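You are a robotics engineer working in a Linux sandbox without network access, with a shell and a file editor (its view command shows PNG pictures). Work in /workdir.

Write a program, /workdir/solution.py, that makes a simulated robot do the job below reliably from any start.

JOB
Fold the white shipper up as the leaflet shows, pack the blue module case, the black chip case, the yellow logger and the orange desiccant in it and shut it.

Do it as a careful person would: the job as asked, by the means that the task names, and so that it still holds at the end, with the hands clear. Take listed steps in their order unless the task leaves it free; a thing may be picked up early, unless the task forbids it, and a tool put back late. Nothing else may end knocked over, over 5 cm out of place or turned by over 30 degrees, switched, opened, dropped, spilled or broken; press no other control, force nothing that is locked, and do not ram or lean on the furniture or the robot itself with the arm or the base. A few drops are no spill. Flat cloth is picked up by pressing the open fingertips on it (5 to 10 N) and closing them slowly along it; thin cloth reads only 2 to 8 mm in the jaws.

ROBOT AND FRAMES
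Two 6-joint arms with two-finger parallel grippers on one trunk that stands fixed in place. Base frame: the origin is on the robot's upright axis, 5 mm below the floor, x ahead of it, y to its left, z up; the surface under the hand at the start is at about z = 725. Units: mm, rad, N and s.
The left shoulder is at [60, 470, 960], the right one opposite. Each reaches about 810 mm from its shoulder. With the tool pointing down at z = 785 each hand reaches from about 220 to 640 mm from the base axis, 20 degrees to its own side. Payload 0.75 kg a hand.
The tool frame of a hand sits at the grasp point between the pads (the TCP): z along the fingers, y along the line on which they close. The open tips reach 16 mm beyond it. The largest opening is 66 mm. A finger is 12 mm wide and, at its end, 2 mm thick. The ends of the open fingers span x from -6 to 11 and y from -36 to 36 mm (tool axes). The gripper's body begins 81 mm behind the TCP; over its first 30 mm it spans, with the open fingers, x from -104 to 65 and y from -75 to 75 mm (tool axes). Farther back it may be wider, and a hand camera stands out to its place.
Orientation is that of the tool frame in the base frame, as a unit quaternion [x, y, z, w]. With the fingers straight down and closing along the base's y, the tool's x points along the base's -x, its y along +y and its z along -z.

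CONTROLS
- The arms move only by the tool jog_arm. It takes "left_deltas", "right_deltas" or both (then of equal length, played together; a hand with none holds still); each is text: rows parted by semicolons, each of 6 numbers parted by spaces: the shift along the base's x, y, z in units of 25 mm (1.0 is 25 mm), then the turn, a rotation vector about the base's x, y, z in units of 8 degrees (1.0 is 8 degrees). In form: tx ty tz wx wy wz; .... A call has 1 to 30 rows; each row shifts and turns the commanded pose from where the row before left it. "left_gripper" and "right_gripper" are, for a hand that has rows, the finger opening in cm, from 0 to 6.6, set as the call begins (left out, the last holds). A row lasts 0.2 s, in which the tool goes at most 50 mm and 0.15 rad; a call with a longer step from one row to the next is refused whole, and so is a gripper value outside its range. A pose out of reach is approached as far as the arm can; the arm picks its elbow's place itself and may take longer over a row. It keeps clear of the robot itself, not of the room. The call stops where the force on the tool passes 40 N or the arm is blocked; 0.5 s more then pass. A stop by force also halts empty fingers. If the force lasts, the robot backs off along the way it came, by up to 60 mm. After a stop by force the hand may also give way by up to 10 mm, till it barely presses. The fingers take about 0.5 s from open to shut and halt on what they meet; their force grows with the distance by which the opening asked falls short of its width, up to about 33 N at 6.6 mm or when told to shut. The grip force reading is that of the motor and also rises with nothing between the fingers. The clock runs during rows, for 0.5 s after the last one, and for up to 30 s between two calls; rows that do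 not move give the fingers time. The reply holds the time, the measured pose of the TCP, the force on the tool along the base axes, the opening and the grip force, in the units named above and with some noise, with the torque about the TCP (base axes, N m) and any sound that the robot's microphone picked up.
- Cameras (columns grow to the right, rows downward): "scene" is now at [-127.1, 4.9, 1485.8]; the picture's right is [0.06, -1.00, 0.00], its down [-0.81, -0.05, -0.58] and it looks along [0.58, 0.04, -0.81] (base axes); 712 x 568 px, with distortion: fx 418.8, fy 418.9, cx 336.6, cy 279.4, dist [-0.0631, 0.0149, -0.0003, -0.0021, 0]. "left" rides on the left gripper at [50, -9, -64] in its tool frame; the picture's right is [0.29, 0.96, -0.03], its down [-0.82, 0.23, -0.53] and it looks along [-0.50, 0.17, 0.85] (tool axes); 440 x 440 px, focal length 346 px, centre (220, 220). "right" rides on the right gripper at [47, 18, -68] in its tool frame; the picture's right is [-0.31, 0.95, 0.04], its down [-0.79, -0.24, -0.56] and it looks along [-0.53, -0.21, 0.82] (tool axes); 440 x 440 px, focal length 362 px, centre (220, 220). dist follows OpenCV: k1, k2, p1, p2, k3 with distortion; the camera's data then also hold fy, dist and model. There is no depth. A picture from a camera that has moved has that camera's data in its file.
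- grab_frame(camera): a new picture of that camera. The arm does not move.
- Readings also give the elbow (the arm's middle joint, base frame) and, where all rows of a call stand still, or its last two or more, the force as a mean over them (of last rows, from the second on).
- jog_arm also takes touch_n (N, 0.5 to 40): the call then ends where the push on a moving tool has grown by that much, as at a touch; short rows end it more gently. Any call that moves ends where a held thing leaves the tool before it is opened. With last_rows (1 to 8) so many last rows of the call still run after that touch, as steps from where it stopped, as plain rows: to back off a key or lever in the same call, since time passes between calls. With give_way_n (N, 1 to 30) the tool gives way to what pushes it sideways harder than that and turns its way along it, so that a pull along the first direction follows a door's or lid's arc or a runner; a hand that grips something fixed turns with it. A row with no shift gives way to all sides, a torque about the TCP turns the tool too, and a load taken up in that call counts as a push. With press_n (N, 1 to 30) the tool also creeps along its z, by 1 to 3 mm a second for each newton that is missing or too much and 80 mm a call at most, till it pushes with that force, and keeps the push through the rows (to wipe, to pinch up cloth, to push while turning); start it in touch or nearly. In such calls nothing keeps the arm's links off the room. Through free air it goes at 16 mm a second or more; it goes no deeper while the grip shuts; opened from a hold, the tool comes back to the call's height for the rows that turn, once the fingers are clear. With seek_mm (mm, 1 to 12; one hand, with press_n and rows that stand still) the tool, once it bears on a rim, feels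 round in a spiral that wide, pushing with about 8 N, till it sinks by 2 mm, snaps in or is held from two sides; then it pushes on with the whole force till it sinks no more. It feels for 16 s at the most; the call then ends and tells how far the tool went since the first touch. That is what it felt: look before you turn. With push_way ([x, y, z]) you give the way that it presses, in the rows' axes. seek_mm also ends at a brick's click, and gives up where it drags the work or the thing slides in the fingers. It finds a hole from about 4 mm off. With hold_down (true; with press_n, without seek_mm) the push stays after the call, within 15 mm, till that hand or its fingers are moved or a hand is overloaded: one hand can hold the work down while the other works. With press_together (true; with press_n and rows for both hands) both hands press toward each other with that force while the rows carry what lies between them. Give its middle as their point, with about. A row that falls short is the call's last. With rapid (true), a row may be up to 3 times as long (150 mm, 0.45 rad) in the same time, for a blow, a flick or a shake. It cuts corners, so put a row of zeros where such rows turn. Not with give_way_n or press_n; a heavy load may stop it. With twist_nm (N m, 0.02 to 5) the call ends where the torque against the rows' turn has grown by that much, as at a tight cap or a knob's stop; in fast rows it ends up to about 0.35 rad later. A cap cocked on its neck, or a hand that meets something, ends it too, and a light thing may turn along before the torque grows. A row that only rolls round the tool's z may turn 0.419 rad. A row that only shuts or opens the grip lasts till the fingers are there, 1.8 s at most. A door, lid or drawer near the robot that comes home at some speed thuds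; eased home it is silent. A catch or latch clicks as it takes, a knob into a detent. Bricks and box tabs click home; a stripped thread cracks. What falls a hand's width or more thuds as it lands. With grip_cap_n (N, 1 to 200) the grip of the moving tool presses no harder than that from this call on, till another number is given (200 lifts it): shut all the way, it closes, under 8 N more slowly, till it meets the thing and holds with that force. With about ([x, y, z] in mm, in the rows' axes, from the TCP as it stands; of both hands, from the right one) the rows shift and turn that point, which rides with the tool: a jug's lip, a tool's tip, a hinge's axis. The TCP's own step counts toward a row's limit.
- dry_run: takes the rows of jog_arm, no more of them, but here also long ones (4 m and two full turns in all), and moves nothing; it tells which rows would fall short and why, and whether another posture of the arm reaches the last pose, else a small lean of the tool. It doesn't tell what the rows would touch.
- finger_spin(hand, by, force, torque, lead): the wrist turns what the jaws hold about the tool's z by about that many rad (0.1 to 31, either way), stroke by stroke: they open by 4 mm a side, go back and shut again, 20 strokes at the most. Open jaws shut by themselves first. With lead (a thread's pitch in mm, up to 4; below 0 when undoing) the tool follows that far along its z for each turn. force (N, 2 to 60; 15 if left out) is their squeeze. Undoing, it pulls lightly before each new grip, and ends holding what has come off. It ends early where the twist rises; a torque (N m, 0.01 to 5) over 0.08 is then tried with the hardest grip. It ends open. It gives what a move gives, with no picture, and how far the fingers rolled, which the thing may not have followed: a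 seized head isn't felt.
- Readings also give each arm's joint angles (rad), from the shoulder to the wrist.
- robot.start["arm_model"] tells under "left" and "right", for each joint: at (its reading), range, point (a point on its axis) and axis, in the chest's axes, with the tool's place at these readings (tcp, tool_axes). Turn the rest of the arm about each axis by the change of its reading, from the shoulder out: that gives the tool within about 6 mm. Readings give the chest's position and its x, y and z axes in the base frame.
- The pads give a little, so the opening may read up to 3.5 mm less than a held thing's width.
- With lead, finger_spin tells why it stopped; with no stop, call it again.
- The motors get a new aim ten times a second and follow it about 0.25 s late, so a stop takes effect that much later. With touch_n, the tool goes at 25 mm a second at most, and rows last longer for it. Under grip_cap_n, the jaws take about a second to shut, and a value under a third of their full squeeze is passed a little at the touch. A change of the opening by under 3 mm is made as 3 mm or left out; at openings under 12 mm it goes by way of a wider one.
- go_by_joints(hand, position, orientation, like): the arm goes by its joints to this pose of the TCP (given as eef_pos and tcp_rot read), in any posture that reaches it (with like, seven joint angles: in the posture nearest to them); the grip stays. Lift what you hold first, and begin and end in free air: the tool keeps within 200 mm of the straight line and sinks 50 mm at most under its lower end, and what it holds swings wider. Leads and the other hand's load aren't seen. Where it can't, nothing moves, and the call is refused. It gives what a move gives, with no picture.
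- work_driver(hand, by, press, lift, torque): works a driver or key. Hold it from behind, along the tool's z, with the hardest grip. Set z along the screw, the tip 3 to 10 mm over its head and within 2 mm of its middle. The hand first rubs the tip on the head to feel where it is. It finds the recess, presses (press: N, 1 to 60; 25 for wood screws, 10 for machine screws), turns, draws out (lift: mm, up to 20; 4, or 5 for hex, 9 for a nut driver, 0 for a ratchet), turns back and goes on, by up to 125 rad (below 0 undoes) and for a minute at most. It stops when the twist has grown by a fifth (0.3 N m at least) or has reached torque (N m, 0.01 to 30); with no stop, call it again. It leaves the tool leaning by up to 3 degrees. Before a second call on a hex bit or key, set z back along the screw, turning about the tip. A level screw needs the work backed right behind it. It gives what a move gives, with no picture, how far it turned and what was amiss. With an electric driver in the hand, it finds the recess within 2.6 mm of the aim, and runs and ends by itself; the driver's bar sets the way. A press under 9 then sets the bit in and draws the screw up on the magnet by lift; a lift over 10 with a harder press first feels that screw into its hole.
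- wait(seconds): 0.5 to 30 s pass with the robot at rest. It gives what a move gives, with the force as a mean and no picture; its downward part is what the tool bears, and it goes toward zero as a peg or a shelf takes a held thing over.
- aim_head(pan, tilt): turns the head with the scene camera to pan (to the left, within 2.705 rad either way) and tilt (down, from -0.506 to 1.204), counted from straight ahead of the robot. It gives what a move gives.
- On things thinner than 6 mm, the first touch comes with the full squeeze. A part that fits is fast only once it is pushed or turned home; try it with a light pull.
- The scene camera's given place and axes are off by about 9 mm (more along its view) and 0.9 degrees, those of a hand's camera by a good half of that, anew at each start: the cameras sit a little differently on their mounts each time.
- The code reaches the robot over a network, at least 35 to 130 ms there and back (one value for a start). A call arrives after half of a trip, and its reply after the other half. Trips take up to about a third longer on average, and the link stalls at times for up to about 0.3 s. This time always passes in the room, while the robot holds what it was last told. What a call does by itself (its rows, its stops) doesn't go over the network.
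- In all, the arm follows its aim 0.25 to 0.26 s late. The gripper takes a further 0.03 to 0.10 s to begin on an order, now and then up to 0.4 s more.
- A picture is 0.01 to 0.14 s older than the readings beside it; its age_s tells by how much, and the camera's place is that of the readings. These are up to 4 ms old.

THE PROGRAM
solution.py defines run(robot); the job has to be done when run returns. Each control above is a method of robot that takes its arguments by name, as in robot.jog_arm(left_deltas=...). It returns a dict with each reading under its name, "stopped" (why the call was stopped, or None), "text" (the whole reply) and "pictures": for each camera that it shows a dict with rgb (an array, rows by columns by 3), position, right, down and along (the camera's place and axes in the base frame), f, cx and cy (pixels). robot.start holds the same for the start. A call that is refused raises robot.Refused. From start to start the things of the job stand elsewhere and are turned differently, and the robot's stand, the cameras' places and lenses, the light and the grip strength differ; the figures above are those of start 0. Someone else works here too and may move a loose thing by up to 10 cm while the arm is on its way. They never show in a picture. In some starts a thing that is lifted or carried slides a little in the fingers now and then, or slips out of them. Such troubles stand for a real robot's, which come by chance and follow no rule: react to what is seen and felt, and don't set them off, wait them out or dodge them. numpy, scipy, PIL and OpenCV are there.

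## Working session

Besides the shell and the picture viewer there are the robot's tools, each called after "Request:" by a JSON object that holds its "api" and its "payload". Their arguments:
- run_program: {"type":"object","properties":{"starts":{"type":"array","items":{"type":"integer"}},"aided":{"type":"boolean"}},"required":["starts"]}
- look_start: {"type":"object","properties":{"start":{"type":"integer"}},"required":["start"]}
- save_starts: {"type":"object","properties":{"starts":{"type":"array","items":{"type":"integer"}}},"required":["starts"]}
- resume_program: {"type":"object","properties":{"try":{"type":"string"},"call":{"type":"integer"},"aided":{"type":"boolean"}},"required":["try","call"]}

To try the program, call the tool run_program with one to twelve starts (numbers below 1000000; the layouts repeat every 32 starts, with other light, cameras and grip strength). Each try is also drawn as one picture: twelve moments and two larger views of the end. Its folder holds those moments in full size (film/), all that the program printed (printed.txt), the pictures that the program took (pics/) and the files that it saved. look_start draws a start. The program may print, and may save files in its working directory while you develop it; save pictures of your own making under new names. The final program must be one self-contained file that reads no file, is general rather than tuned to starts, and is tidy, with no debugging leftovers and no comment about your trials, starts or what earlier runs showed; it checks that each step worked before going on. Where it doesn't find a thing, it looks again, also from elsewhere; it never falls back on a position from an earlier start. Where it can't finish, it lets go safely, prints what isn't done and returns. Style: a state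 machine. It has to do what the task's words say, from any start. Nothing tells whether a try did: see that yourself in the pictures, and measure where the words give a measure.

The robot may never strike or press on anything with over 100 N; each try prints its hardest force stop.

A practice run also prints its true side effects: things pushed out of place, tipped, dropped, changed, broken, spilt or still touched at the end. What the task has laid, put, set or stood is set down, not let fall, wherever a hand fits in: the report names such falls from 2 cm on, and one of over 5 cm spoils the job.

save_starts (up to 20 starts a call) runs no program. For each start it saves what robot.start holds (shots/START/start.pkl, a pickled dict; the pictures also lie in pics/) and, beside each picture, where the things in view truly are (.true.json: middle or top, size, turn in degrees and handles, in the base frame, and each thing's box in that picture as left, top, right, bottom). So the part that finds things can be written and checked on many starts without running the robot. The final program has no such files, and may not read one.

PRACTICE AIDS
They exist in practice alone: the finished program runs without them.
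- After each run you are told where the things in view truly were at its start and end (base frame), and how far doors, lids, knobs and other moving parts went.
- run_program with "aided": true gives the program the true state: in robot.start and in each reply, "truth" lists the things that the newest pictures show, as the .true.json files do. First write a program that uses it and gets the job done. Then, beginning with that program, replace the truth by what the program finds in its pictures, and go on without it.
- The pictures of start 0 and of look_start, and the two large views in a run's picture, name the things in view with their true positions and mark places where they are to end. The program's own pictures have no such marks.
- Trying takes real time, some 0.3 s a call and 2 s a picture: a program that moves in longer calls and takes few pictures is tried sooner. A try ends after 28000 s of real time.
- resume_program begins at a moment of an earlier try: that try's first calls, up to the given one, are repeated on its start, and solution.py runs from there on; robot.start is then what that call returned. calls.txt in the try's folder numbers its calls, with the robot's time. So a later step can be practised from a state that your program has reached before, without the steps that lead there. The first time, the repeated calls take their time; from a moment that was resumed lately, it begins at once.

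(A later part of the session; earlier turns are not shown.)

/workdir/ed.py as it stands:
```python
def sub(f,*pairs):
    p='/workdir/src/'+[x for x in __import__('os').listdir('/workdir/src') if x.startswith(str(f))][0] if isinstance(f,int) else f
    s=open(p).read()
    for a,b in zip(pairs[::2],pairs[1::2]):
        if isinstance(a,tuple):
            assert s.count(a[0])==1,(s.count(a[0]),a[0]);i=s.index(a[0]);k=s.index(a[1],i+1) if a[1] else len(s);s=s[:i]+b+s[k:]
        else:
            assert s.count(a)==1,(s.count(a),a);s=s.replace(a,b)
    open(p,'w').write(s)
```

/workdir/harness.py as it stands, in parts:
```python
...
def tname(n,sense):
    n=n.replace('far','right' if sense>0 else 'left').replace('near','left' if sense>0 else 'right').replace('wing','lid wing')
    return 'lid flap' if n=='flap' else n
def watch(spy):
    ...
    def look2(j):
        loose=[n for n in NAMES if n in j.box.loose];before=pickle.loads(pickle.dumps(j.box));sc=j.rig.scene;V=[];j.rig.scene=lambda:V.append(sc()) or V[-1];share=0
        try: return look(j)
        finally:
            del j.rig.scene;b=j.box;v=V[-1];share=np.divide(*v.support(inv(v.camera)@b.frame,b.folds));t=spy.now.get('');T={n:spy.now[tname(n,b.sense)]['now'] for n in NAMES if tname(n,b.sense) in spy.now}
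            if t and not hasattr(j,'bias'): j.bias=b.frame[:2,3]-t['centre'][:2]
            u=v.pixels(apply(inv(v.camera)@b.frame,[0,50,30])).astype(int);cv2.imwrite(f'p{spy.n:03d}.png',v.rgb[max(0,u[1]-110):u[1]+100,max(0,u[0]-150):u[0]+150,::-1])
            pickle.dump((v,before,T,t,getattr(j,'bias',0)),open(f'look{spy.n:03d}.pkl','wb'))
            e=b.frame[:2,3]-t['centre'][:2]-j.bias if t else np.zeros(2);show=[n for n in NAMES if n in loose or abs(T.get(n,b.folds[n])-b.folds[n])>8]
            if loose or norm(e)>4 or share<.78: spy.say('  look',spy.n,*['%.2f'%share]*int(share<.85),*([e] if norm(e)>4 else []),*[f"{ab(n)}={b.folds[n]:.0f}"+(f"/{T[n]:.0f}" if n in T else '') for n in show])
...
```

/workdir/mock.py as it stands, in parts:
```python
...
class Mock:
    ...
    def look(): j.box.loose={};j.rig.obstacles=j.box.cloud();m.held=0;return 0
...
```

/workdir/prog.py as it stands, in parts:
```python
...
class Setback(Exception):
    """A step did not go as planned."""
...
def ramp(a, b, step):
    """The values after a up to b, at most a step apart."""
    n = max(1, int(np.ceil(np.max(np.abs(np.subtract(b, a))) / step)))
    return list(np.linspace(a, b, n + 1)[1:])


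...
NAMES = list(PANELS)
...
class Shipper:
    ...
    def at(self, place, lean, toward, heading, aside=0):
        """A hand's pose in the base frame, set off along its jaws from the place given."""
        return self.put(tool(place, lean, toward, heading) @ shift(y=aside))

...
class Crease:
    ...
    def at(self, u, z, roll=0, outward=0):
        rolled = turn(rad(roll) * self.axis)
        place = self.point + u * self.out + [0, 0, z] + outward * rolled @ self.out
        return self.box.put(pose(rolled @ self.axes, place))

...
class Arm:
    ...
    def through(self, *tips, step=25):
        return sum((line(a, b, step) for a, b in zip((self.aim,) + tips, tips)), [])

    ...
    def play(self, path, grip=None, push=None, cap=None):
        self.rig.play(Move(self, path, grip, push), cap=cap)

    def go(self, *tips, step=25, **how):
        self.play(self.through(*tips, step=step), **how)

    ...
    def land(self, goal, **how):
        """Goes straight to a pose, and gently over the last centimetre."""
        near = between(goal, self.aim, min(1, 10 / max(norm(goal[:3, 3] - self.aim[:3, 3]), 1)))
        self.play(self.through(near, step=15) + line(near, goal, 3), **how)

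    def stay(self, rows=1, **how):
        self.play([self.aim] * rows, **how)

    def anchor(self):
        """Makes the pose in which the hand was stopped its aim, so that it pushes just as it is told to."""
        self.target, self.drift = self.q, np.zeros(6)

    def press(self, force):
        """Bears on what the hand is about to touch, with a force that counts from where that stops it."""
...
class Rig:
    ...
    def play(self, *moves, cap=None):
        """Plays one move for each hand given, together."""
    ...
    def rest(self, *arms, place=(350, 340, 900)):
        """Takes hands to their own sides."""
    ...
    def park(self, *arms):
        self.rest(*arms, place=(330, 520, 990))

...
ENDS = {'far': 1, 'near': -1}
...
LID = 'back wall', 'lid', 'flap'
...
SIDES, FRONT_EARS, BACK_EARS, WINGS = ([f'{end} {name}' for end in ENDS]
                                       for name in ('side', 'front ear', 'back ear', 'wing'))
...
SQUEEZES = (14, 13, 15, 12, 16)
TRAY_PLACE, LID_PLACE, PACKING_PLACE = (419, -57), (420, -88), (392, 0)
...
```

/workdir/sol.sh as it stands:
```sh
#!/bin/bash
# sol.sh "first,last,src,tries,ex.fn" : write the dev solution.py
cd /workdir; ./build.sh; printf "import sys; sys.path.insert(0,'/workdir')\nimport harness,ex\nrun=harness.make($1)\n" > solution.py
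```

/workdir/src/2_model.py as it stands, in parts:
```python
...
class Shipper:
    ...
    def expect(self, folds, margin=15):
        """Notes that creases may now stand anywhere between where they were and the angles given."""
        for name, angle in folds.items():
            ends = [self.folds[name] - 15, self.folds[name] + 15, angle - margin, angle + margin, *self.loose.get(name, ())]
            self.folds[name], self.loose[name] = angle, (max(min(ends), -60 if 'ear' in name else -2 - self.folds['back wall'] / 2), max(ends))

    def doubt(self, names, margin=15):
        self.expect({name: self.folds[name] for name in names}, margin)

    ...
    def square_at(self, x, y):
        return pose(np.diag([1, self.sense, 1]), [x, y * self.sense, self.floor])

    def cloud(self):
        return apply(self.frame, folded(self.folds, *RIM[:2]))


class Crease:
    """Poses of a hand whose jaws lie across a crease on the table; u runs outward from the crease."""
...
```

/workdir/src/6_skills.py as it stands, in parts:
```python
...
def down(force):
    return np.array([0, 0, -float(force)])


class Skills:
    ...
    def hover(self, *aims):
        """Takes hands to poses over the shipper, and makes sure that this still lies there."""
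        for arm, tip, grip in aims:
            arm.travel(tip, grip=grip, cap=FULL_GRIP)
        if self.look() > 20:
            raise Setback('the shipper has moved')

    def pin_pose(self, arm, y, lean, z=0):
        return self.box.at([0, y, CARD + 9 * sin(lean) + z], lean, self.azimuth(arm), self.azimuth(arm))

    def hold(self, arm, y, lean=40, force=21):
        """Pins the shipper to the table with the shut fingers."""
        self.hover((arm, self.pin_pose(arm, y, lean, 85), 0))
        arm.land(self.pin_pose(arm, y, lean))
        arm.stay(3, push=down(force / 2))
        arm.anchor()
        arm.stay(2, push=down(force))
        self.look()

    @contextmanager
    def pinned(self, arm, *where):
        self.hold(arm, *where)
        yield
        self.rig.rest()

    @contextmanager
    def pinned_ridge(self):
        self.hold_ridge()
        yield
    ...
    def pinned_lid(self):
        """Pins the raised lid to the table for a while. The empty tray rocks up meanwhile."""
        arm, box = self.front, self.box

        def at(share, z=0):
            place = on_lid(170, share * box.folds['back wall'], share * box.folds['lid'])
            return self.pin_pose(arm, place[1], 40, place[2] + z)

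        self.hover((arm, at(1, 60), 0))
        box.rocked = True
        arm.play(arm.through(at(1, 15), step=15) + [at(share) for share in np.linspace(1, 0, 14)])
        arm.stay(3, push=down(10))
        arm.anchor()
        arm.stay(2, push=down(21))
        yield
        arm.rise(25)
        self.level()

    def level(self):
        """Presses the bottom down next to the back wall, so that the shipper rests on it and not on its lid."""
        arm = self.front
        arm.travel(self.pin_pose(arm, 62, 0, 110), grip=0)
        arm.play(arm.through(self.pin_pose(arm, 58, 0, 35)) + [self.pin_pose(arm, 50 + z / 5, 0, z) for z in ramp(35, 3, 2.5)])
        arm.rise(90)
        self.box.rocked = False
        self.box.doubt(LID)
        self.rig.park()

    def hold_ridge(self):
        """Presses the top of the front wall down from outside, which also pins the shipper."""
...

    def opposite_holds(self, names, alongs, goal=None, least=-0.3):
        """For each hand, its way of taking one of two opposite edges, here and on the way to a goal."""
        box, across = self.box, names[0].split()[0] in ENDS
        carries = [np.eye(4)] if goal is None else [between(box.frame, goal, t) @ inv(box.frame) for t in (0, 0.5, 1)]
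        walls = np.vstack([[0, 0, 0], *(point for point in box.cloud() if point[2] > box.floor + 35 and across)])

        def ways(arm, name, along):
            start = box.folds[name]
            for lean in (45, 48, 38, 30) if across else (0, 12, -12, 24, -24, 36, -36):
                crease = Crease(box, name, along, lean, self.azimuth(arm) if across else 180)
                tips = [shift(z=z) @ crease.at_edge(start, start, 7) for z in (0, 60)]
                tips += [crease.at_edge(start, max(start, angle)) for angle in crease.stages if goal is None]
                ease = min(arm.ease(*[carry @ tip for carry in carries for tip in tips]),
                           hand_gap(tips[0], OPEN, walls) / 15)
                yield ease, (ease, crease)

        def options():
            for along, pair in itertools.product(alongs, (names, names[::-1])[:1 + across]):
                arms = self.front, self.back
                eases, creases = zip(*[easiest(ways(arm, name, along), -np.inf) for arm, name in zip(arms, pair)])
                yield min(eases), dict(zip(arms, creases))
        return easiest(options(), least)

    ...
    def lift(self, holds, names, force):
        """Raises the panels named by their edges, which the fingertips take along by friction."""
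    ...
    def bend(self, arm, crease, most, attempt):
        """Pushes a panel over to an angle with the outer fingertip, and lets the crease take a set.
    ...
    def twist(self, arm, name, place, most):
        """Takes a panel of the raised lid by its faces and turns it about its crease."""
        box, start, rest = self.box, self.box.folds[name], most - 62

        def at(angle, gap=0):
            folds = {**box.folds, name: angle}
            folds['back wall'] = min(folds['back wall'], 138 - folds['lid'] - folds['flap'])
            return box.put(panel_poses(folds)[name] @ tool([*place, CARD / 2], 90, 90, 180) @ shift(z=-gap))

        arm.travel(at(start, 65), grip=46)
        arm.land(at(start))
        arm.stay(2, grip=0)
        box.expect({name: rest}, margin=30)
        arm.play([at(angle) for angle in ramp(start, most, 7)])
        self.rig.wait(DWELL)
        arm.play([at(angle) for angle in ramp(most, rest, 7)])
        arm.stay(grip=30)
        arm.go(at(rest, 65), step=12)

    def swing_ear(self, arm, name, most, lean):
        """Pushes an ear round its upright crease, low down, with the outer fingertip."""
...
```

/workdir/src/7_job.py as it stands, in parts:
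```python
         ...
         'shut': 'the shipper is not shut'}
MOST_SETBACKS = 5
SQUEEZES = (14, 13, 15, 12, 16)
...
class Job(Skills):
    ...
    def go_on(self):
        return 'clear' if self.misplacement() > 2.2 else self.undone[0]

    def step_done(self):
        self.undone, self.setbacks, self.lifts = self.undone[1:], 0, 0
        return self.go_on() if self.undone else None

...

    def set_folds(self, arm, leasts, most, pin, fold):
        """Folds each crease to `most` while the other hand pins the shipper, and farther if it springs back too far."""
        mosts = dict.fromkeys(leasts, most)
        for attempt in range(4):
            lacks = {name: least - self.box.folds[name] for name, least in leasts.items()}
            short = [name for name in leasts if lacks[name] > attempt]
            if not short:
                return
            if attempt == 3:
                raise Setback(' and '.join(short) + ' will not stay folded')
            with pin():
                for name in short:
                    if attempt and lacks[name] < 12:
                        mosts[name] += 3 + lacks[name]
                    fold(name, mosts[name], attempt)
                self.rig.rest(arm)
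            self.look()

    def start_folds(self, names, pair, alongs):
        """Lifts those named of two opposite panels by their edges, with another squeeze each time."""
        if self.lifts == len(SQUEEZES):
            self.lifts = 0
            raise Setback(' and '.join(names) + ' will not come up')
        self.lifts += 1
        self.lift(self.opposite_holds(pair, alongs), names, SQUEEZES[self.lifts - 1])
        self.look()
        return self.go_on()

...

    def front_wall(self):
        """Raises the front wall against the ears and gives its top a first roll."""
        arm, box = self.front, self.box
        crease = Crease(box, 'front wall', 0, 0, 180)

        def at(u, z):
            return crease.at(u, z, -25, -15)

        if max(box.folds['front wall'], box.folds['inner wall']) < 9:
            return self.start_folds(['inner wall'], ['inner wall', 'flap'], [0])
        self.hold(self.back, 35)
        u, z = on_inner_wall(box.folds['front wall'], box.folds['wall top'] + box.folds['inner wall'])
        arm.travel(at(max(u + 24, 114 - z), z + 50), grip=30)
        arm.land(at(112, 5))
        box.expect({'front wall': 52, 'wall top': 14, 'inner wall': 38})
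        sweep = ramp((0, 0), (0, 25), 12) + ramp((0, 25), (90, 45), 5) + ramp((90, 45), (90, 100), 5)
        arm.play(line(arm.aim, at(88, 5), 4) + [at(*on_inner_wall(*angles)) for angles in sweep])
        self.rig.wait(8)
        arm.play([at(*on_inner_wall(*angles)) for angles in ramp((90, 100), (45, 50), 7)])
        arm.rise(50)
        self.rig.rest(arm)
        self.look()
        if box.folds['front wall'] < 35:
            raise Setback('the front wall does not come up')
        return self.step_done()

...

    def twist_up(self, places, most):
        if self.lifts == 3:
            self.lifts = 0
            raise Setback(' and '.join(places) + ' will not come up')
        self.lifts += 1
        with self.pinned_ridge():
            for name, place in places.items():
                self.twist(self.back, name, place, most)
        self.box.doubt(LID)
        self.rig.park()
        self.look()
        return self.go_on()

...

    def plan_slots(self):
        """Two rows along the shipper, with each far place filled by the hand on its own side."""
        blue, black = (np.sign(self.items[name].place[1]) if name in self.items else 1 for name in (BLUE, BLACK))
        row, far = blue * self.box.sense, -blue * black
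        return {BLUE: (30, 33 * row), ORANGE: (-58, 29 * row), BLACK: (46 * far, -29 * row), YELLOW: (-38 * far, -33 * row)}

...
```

```bash
cd /workdir; export OMP_NUM_THREADS=1 OPENBLAS_NUM_THREADS=1; python3 - <<'E'
from ed import sub
sub(6,("    def hold(self, arm","    @contextmanager\n    def pinned_lid"),'''    def bear_down(self, arm, force):
        arm.stay(3, push=down(force / 2))
        arm.anchor()
        arm.stay(2, push=down(force))

    @contextmanager
    def pinned(self, arm, y, lean=40, force=21):
        """Pins the bottom to the table with the shut fingers for a while."""
        self.hover((arm, self.pin_pose(arm, y, lean, 85), 0))
        arm.land(self.pin_pose(arm, y, lean))
        self.bear_down(arm, force)
        self.look()
        yield
        self.rig.rest(self.front if arm is self.back else self.back)
        self.rig.rest()

    def hold_ridge(self):
        """Presses the top of the front wall down from outside, which also pins the shipper."""
        self.hover((self.front, self.box.at([0, -72, 95], 64, -90, 180), 0))
        self.front.land(self.box.at([0, -72, 53], 64, -90, 180))
        self.front.press(down(22))
        self.look()

    @contextmanager
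    def pinned_ridge(self):
        self.hold_ridge()
        yield
        self.rig.obstacles = self.box.cloud()
        self.rig.park()

''',"""        arm.stay(3, push=down(10))
        arm.anchor()
        arm.stay(2, push=down(21))
        yield
""","""        self.bear_down(arm, 21)
        yield
        self.rig.park(self.back)
""",("        self.box.doubt(LID)\n","    def opposite_holds"),"""        self.box.doubt(LID)
        self.rig.park()

""","""        arm.play(arm.through(self.pin_pose(arm, 58, 0, 35)) + [self.pin_pose(arm, 50 + z / 5, 0, z) for z in ramp(35, 3, 2.5)])
""","""        arm.go(self.pin_pose(arm, 58, 0, 35))
        arm.go(self.pin_pose(arm, 50, 0, 3), step=2.5)
""","""        box.expect({name: rest}, margin=30)
""","""        box.expect({name: rest}, margin=30)
        box.doubt(LID, margin=30)
""")
sub(7,"def set_folds(self, arm, leasts","def set_folds(self, leasts","                self.rig.rest(arm)\n            self.look()","            self.look()",
("    def start_folds","    def front_wall"),'''    def count_lift(self, names):
        self.lifts = (self.lifts + 1) % (len(SQUEEZES) + 1)
        if not self.lifts:
            raise Setback(' and '.join(names) + ' will not come up')

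    def start_folds(self, names, pair, alongs):
        """Lifts those named of two opposite panels by their edges, with another squeeze each time."""
        self.count_lift(names)
        self.lift(self.opposite_holds(pair, alongs), names, SQUEEZES[self.lifts - 1])
        self.look()
        return self.go_on()

    def sides(self):
        """Bends over the sides that have come up far enough or, if neither has, lifts them."""
        box, leasts, enough = self.box, {'far side': 83, 'near side': 86}, 23 - 1.5 * self.lifts
        short = {name: box.folds[name] for name in SIDES if box.folds[name] < leasts[name] - 3}
        if not short:
            return self.step_done()
        if max(short.values()) < enough:
            return self.start_folds(list(short), SIDES, (20, 0, 45, -25, -50))
        self.set_folds({name: leasts[name] for name in short if short[name] > 0.85 * enough}, 150,
                       lambda: self.pinned(self.back, 25),
                       lambda name, *how: self.bend(self.front, Crease(box, name, -20, 37, -90), *how))
        self.lifts = 0
        return self.go_on()

    def back_ears(self, pin):
        self.set_folds(dict.fromkeys(BACK_EARS, 85.5), 153, pin,
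                       lambda name, angle, _: self.swing_ear(self.back, name, angle, 42))

    def ears(self):
        self.set_folds(dict.fromkeys(FRONT_EARS, 73), 136, lambda: self.pinned(self.back, 25),
                       lambda name, angle, _: self.swing_ear(self.front, name, angle, 33))
        self.back_ears(lambda: self.pinned(self.front, -25, lean=22, force=16))
        return self.step_done()

''',("    def twist_up","    def plan_slots"),'''    def twist_up(self, grips, most):
        self.count_lift(grips)
        with self.pinned_ridge():
            for name, place in grips.items():
                self.twist(self.back, name, place, most)
        self.look()
        return self.go_on()

    def wings(self):
        """Starts the wings in the jaws, and bends them over against the table."""
        flat = {name: (4 + 121 * ENDS[name.split()[0]], 252) for name in WINGS if self.box.folds[name] < 24}
        if flat:
            return self.twist_up(flat, 105)
        self.set_folds({'far wing': 83, 'near wing': 90}, 149, self.pinned_lid,
                       lambda name, *how: self.bend(self.back, Crease(self.box, name, 220, 30, 90), *how))
        return self.step_done()

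    def flap(self):
        if self.box.folds['flap'] < 55 - self.lifts:
            return self.twist_up({'flap': (0, 313)}, 122 + 6 * min(self.lifts, 1))
        self.place = self.box.square_at(*PACKING_PLACE)
        return self.step_done()

''',"MOST_SETBACKS = 5","MOST_SETBACKS = 7")
sub('harness.py',"T={n:spy.now[tname(n,b.sense)]['now'] for n in NAMES if tname(n,b.sense) in spy.now}","T={n:spy.now[tname(n,b.sense)]['now'] for n in NAMES if tname(n,b.sense) in spy.now};loose+=[n for n in WINGS if n in T and n not in loose and j.state=='flap']")
E
./sol.sh "None,None,4"; python3 mock.py | cut -c1-150 | grep -v "^[0-9]* 419,-*57\( [a-z]*\)*$"; cat oo.py | cut -c1-240
```

```text
0 419,-57 Traceback (most recent call last):
  File "/workdir/mock.py", line 51, in one
    while (n:=j.state): j.state=getattr(j,n)();out+=["%d,%d"%tuple(j.place[:2,3])]*(n=="survey")
                                ~~~~~~~~~~~~^^
  File "/workdir/prog.py", line 1679, in front_wall
    self.hold(self.back, 35)
    ^^^^^^^^^
AttributeError: 'Job' object has no attribute 'hold'

1 419,-57 Traceback (most recent call last):
  File "/workdir/mock.py", line 51, in one
    while (n:=j.state): j.state=getattr(j,n)();out+=["%d,%d"%tuple(j.place[:2,3])]*(n=="survey")
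                                ~~~~~~~~~~~~^^
  File "/workdir/prog.py", line 1679, in front_wall
    self.hold(self.back, 35)
    ^^^^^^^^^
AttributeError: 'Job' object has no attribute 'hold'

2 419,-57 blu yel Traceback (most recent call last):
  File "/workdir/mock.py", line 51, in one
    while (n:=j.state): j.state=getattr(j,n)();out+=["%d,%d"%tuple(j.place[:2,3])]*(n=="survey")
                                ~~~~~~~~~~~~^^
  File "/workdir/prog.py", line 1679, in front_wall
    self.hold(self.back, 35)
    ^^^^^^^^^
AttributeError: 'Job' object has no attribute 'hold'

3 419,-57 yel ora Traceback (most recent call last):
  File "/workdir/mock.py", line 51, in one
    while (n:=j.state): j.state=getattr(j,n)();out+=["%d,%d"%tuple(j.place[:2,3])]*(n=="survey")
                                ~~~~~~~~~~~~^^
  File "/workdir/prog.py", line 1679, in front_wall
    self.hold(self.back, 35)
    ^^^^^^^^^
AttributeError: 'Job' object has no attribute 'hold'

4 419,-57 bla Traceback (most recent call last):
  File "/workdir/mock.py", line 51, in one
    while (n:=j.state): j.state=getattr(j,n)();out+=["%d,%d"%tuple(j.place[:2,3])]*(n=="survey")
                                ~~~~~~~~~~~~^^
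  File "/workdir/prog.py", line 1679, in front_wall
    self.hold(self.back, 35)
    ^^^^^^^^^
AttributeError: 'Job' object has no attribute 'hold'

5 419,-57 bla ora Traceback (most recent call last):
  File "/workdir/mock.py", line 51, in one
    while (n:=j.state): j.state=getattr(j,n)();out+=["%d,%d"%tuple(j.place[:2,3])]*(n=="survey")
                                ~~~~~~~~~~~~^^
  File "/workdir/prog.py", line 1679, in front_wall
    self.hold(self.back, 35)
    ^^^^^^^^^
AttributeError: 'Job' object has no attribute 'hold'

6 419,-57 ora Traceback (most recent call last):
  File "/workdir/mock.py", line 51, in one
    while (n:=j.state): j.state=getattr(j,n)();out+=["%d,%d"%tuple(j.place[:2,3])]*(n=="survey")
                                ~~~~~~~~~~~~^^
  File "/workdir/prog.py", line 1679, in front_wall
    self.hold(self.back, 35)
    ^^^^^^^^^
AttributeError: 'Job' object has no attribute 'hold'

7 419,-57 Traceback (most recent call last):
  File "/workdir/mock.py", line 51, in one
    while (n:=j.state): j.state=getattr(j,n)();out+=["%d,%d"%tuple(j.place[:2,3])]*(n=="survey")
                                ~~~~~~~~~~~~^^
  File "/workdir/prog.py", line 1679, in front_wall
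    self.hold(self.back, 35)
    ^^^^^^^^^
AttributeError: 'Job' object has no attribute 'hold'

8 419,-57 bla Traceback (most recent call last):
  File "/workdir/mock.py", line 51, in one
    while (n:=j.state): j.state=getattr(j,n)();out+=["%d,%d"%tuple(j.place[:2,3])]*(n=="survey")
                                ~~~~~~~~~~~~^^
  File "/workdir/prog.py", line 1679, in front_wall
    self.hold(self.back, 35)
    ^^^^^^^^^
AttributeError: 'Job' object has no attribute 'hold'

9 419,-57 Traceback (most recent call last):
  File "/workdir/mock.py", line 51, in one
    while (n:=j.state): j.state=getattr(j,n)();out+=["%d,%d"%tuple(j.place[:2,3])]*(n=="survey")
                                ~~~~~~~~~~~~^^
  File "/workdir/prog.py", line 1679, in front_wall
    self.hold(self.back, 35)
    ^^^^^^^^^
AttributeError: 'Job' object has no attribute 'hold'

10 419,57 Traceback (most recent call last):
  File "/workdir/mock.py", line 51, in one
    while (n:=j.state): j.state=getattr(j,n)();out+=["%d,%d"%tuple(j.place[:2,3])]*(n=="survey")
                                ~~~~~~~~~~~~^^
  File "/workdir/prog.py", line 1679, in front_wall
    self.hold(self.back, 35)
    ^^^^^^^^^
AttributeError: 'Job' object has no attribute 'hold'

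11 419,-57 yel Traceback (most recent call last):
  File "/workdir/mock.py", line 51, in one
    while (n:=j.state): j.state=getattr(j,n)();out+=["%d,%d"%tuple(j.place[:2,3])]*(n=="survey")
                                ~~~~~~~~~~~~^^
  File "/workdir/prog.py", line 1679, in front_wall
    self.hold(self.back, 35)
    ^^^^^^^^^
AttributeError: 'Job' object has no attribute 'hold'

12 419,-57 bla Traceback (most recent call last):
  File "/workdir/mock.py", line 51, in one
    while (n:=j.state): j.state=getattr(j,n)();out+=["%d,%d"%tuple(j.place[:2,3])]*(n=="survey")
                                ~~~~~~~~~~~~^^
  File "/workdir/prog.py", line 1679, in front_wall
    self.hold(self.back, 35)
    ^^^^^^^^^
AttributeError: 'Job' object has no attribute 'hold'

13 419,-57 blu yel ora Traceback (most recent call last):
  File "/workdir/mock.py", line 51, in one
    while (n:=j.state): j.state=getattr(j,n)();out+=["%d,%d"%tuple(j.place[:2,3])]*(n=="survey")
                                ~~~~~~~~~~~~^^
  File "/workdir/prog.py", line 1679, in front_wall
    self.hold(self.back, 35)
    ^^^^^^^^^
AttributeError: 'Job' object has no attribute 'hold'

14 419,-57 yel ora Traceback (most recent call last):
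  File "/workdir/mock.py", line 51, in one
    while (n:=j.state): j.state=getattr(j,n)();out+=["%d,%d"%tuple(j.place[:2,3])]*(n=="survey")
                                ~~~~~~~~~~~~^^
  File "/workdir/prog.py", line 1679, in front_wall
    self.hold(self.back, 35)
    ^^^^^^^^^
AttributeError: 'Job' object has no attribute 'hold'

15 419,-57 bla yel Traceback (most recent call last):
  File "/workdir/mock.py", line 51, in one
    while (n:=j.state): j.state=getattr(j,n)();out+=["%d,%d"%tuple(j.place[:2,3])]*(n=="survey")
                                ~~~~~~~~~~~~^^
  File "/workdir/prog.py", line 1679, in front_wall
    self.hold(self.back, 35)
    ^^^^^^^^^
AttributeError: 'Job' object has no attribute 'hold'

16 419,-57 Traceback (most recent call last):
  File "/workdir/mock.py", line 51, in one
    while (n:=j.state): j.state=getattr(j,n)();out+=["%d,%d"%tuple(j.place[:2,3])]*(n=="survey")
                                ~~~~~~~~~~~~^^
  File "/workdir/prog.py", line 1679, in front_wall
    self.hold(self.back, 35)
    ^^^^^^^^^
AttributeError: 'Job' object has no attribute 'hold'

17 419,-57 bla Traceback (most recent call last):
  File "/workdir/mock.py", line 51, in one
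    while (n:=j.state): j.state=getattr(j,n)();out+=["%d,%d"%tuple(j.place[:2,3])]*(n=="survey")
                                ~~~~~~~~~~~~^^
  File "/workdir/prog.py", line 1679, in front_wall
    self.hold(self.back, 35)
    ^^^^^^^^^
AttributeError: 'Job' object has no attribute 'hold'

18 419,-57 blu bla Traceback (most recent call last):
  File "/workdir/mock.py", line 51, in one
    while (n:=j.state): j.state=getattr(j,n)();out+=["%d,%d"%tuple(j.place[:2,3])]*(n=="survey")
                                ~~~~~~~~~~~~^^
  File "/workdir/prog.py", line 1679, in front_wall
    self.hold(self.back, 35)
    ^^^^^^^^^
AttributeError: 'Job' object has no attribute 'hold'

19 419,-57 ora Traceback (most recent call last):
  File "/workdir/mock.py", line 51, in one
    while (n:=j.state): j.state=getattr(j,n)();out+=["%d,%d"%tuple(j.place[:2,3])]*(n=="survey")
                                ~~~~~~~~~~~~^^
  File "/workdir/prog.py", line 1679, in front_wall
    self.hold(self.back, 35)
    ^^^^^^^^^
AttributeError: 'Job' object has no attribute 'hold'

20 419,-57 bla Traceback (most recent call last):
  File "/workdir/mock.py", line 51, in one
    while (n:=j.state): j.state=getattr(j,n)();out+=["%d,%d"%tuple(j.place[:2,3])]*(n=="survey")
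                                ~~~~~~~~~~~~^^
  File "/workdir/prog.py", line 1679, in front_wall
    self.hold(self.back, 35)
    ^^^^^^^^^
AttributeError: 'Job' object has no attribute 'hold'

21 419,-57 bla Traceback (most recent call last):
  File "/workdir/mock.py", line 51, in one
    while (n:=j.state): j.state=getattr(j,n)();out+=["%d,%d"%tuple(j.place[:2,3])]*(n=="survey")
                                ~~~~~~~~~~~~^^
  File "/workdir/prog.py", line 1679, in front_wall
    self.hold(self.back, 35)
    ^^^^^^^^^
AttributeError: 'Job' object has no attribute 'hold'

22 419,-57 blu bla ora Traceback (most recent call last):
  File "/workdir/mock.py", line 51, in one
    while (n:=j.state): j.state=getattr(j,n)();out+=["%d,%d"%tuple(j.place[:2,3])]*(n=="survey")
                                ~~~~~~~~~~~~^^
  File "/workdir/prog.py", line 1679, in front_wall
    self.hold(self.back, 35)
    ^^^^^^^^^
AttributeError: 'Job' object has no attribute 'hold'

23 419,-57 blu bla yel Traceback (most recent call last):
  File "/workdir/mock.py", line 51, in one
    while (n:=j.state): j.state=getattr(j,n)();out+=["%d,%d"%tuple(j.place[:2,3])]*(n=="survey")
                                ~~~~~~~~~~~~^^
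  File "/workdir/prog.py", line 1679, in front_wall
    self.hold(self.back, 35)
    ^^^^^^^^^
AttributeError: 'Job' object has no attribute 'hold'

24 419,-57 bla yel Traceback (most recent call last):
  File "/workdir/mock.py", line 51, in one
    while (n:=j.state): j.state=getattr(j,n)();out+=["%d,%d"%tuple(j.place[:2,3])]*(n=="survey")
                                ~~~~~~~~~~~~^^
  File "/workdir/prog.py", line 1679, in front_wall
    self.hold(self.back, 35)
    ^^^^^^^^^
AttributeError: 'Job' object has no attribute 'hold'

25 419,-57 Traceback (most recent call last):
  File "/workdir/mock.py", line 51, in one
    while (n:=j.state): j.state=getattr(j,n)();out+=["%d,%d"%tuple(j.place[:2,3])]*(n=="survey")
                                ~~~~~~~~~~~~^^
  File "/workdir/prog.py", line 1679, in front_wall
    self.hold(self.back, 35)
    ^^^^^^^^^
AttributeError: 'Job' object has no attribute 'hold'

26 419,-57 ora Traceback (most recent call last):
  File "/workdir/mock.py", line 51, in one
    while (n:=j.state): j.state=getattr(j,n)();out+=["%d,%d"%tuple(j.place[:2,3])]*(n=="survey")
                                ~~~~~~~~~~~~^^
  File "/workdir/prog.py", line 1679, in front_wall
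    self.hold(self.back, 35)
    ^^^^^^^^^
AttributeError: 'Job' object has no attribute 'hold'

27 419,57 blu bla yel ora Traceback (most recent call last):
  File "/workdir/mock.py", line 51, in one
    while (n:=j.state): j.state=getattr(j,n)();out+=["%d,%d"%tuple(j.place[:2,3])]*(n=="survey")
                                ~~~~~~~~~~~~^^
  File "/workdir/prog.py", line 1679, in front_wall
    self.hold(self.back, 35)
    ^^^^^^^^^
AttributeError: 'Job' object has no attribute 'hold'

28 419,57 yel ora Traceback (most recent call last):
  File "/workdir/mock.py", line 51, in one
    while (n:=j.state): j.state=getattr(j,n)();out+=["%d,%d"%tuple(j.place[:2,3])]*(n=="survey")
                                ~~~~~~~~~~~~^^
  File "/workdir/prog.py", line 1679, in front_wall
    self.hold(self.back, 35)
    ^^^^^^^^^
AttributeError: 'Job' object has no attribute 'hold'

29 419,-57 bla Traceback (most recent call last):
  File "/workdir/mock.py", line 51, in one
    while (n:=j.state): j.state=getattr(j,n)();out+=["%d,%d"%tuple(j.place[:2,3])]*(n=="survey")
                                ~~~~~~~~~~~~^^
  File "/workdir/prog.py", line 1679, in front_wall
    self.hold(self.back, 35)
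    ^^^^^^^^^
AttributeError: 'Job' object has no attribute 'hold'

30 419,-57 blu yel Traceback (most recent call last):
  File "/workdir/mock.py", line 51, in one
    while (n:=j.state): j.state=getattr(j,n)();out+=["%d,%d"%tuple(j.place[:2,3])]*(n=="survey")
                                ~~~~~~~~~~~~^^
  File "/workdir/prog.py", line 1679, in front_wall
    self.hold(self.back, 35)
    ^^^^^^^^^
AttributeError: 'Job' object has no attribute 'hold'

31 419,-57 bla yel ora Traceback (most recent call last):
  File "/workdir/mock.py", line 51, in one
    while (n:=j.state): j.state=getattr(j,n)();out+=["%d,%d"%tuple(j.place[:2,3])]*(n=="survey")
                                ~~~~~~~~~~~~^^
  File "/workdir/prog.py", line 1679, in front_wall
    self.hold(self.back, 35)
    ^^^^^^^^^
AttributeError: 'Job' object has no attribute 'hold'

#!/usr/bin/env python3
"""oo.py [NNN]: only the notable lines of out.txt: setbacks, stops, misreads >12 deg, lifts"""
import sys,glob,re,os
p=sys.argv[1] if len(sys.argv)>1 else sorted(os.listdir('/workdir/runs'))[-1][:3]
for d in sorted(glob.glob(f'/workdir/runs/{p}*')):
    o=[];seen=set();state=''
    for l in open(d+'/out.txt'):
        l=l.rstrip()
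        if re.match(r'\d+ ',l):
            state=l.split()[1]
            if state not in('survey','clear','recover'): o.append('|'+l.replace(' ','')[:7])
        elif m:=re.match(r'  look (\d+)(.*)',l):
            bad=[f'{n}={a}/{b}' for n,a,b in re.findall(r'(\w+)=(-?\d+)/(-?\d+)',m[2]) if abs(int(a)-int(b))>14 and (n,a) not in seen and not seen.add((n,a))]
            bad+=[s for s in re.findall(r' (0\.\d\d) ',m[2]+' ') if float(s)<.75]+[s for s in re.findall(r'\[.*\]',m[2]) if max(abs(float(x)) for x in s[1:-1].split())>6]
            if bad: o.append('L'+m[1]+':'+','.join(bad))
        elif 'SETBACK' in l: o.append('\n   '+re.sub(r"stopped in |; the commanded.*?(?= \[)|[()']",'',l.strip())[:130])
        elif '!!' in l: o.append('!'+l.split()[1]+('slid' if 'left the tool' in l else 'ck'*l.count('click') if 'click' in l else l[l.index('[')+2:][:50]))
        elif l.startswith('  item'):
            if 'None' in l: o.append(l.strip())
        elif not l.startswith('  pk'): o.append(l[:100])
    print('==',d[14:],*o)
```

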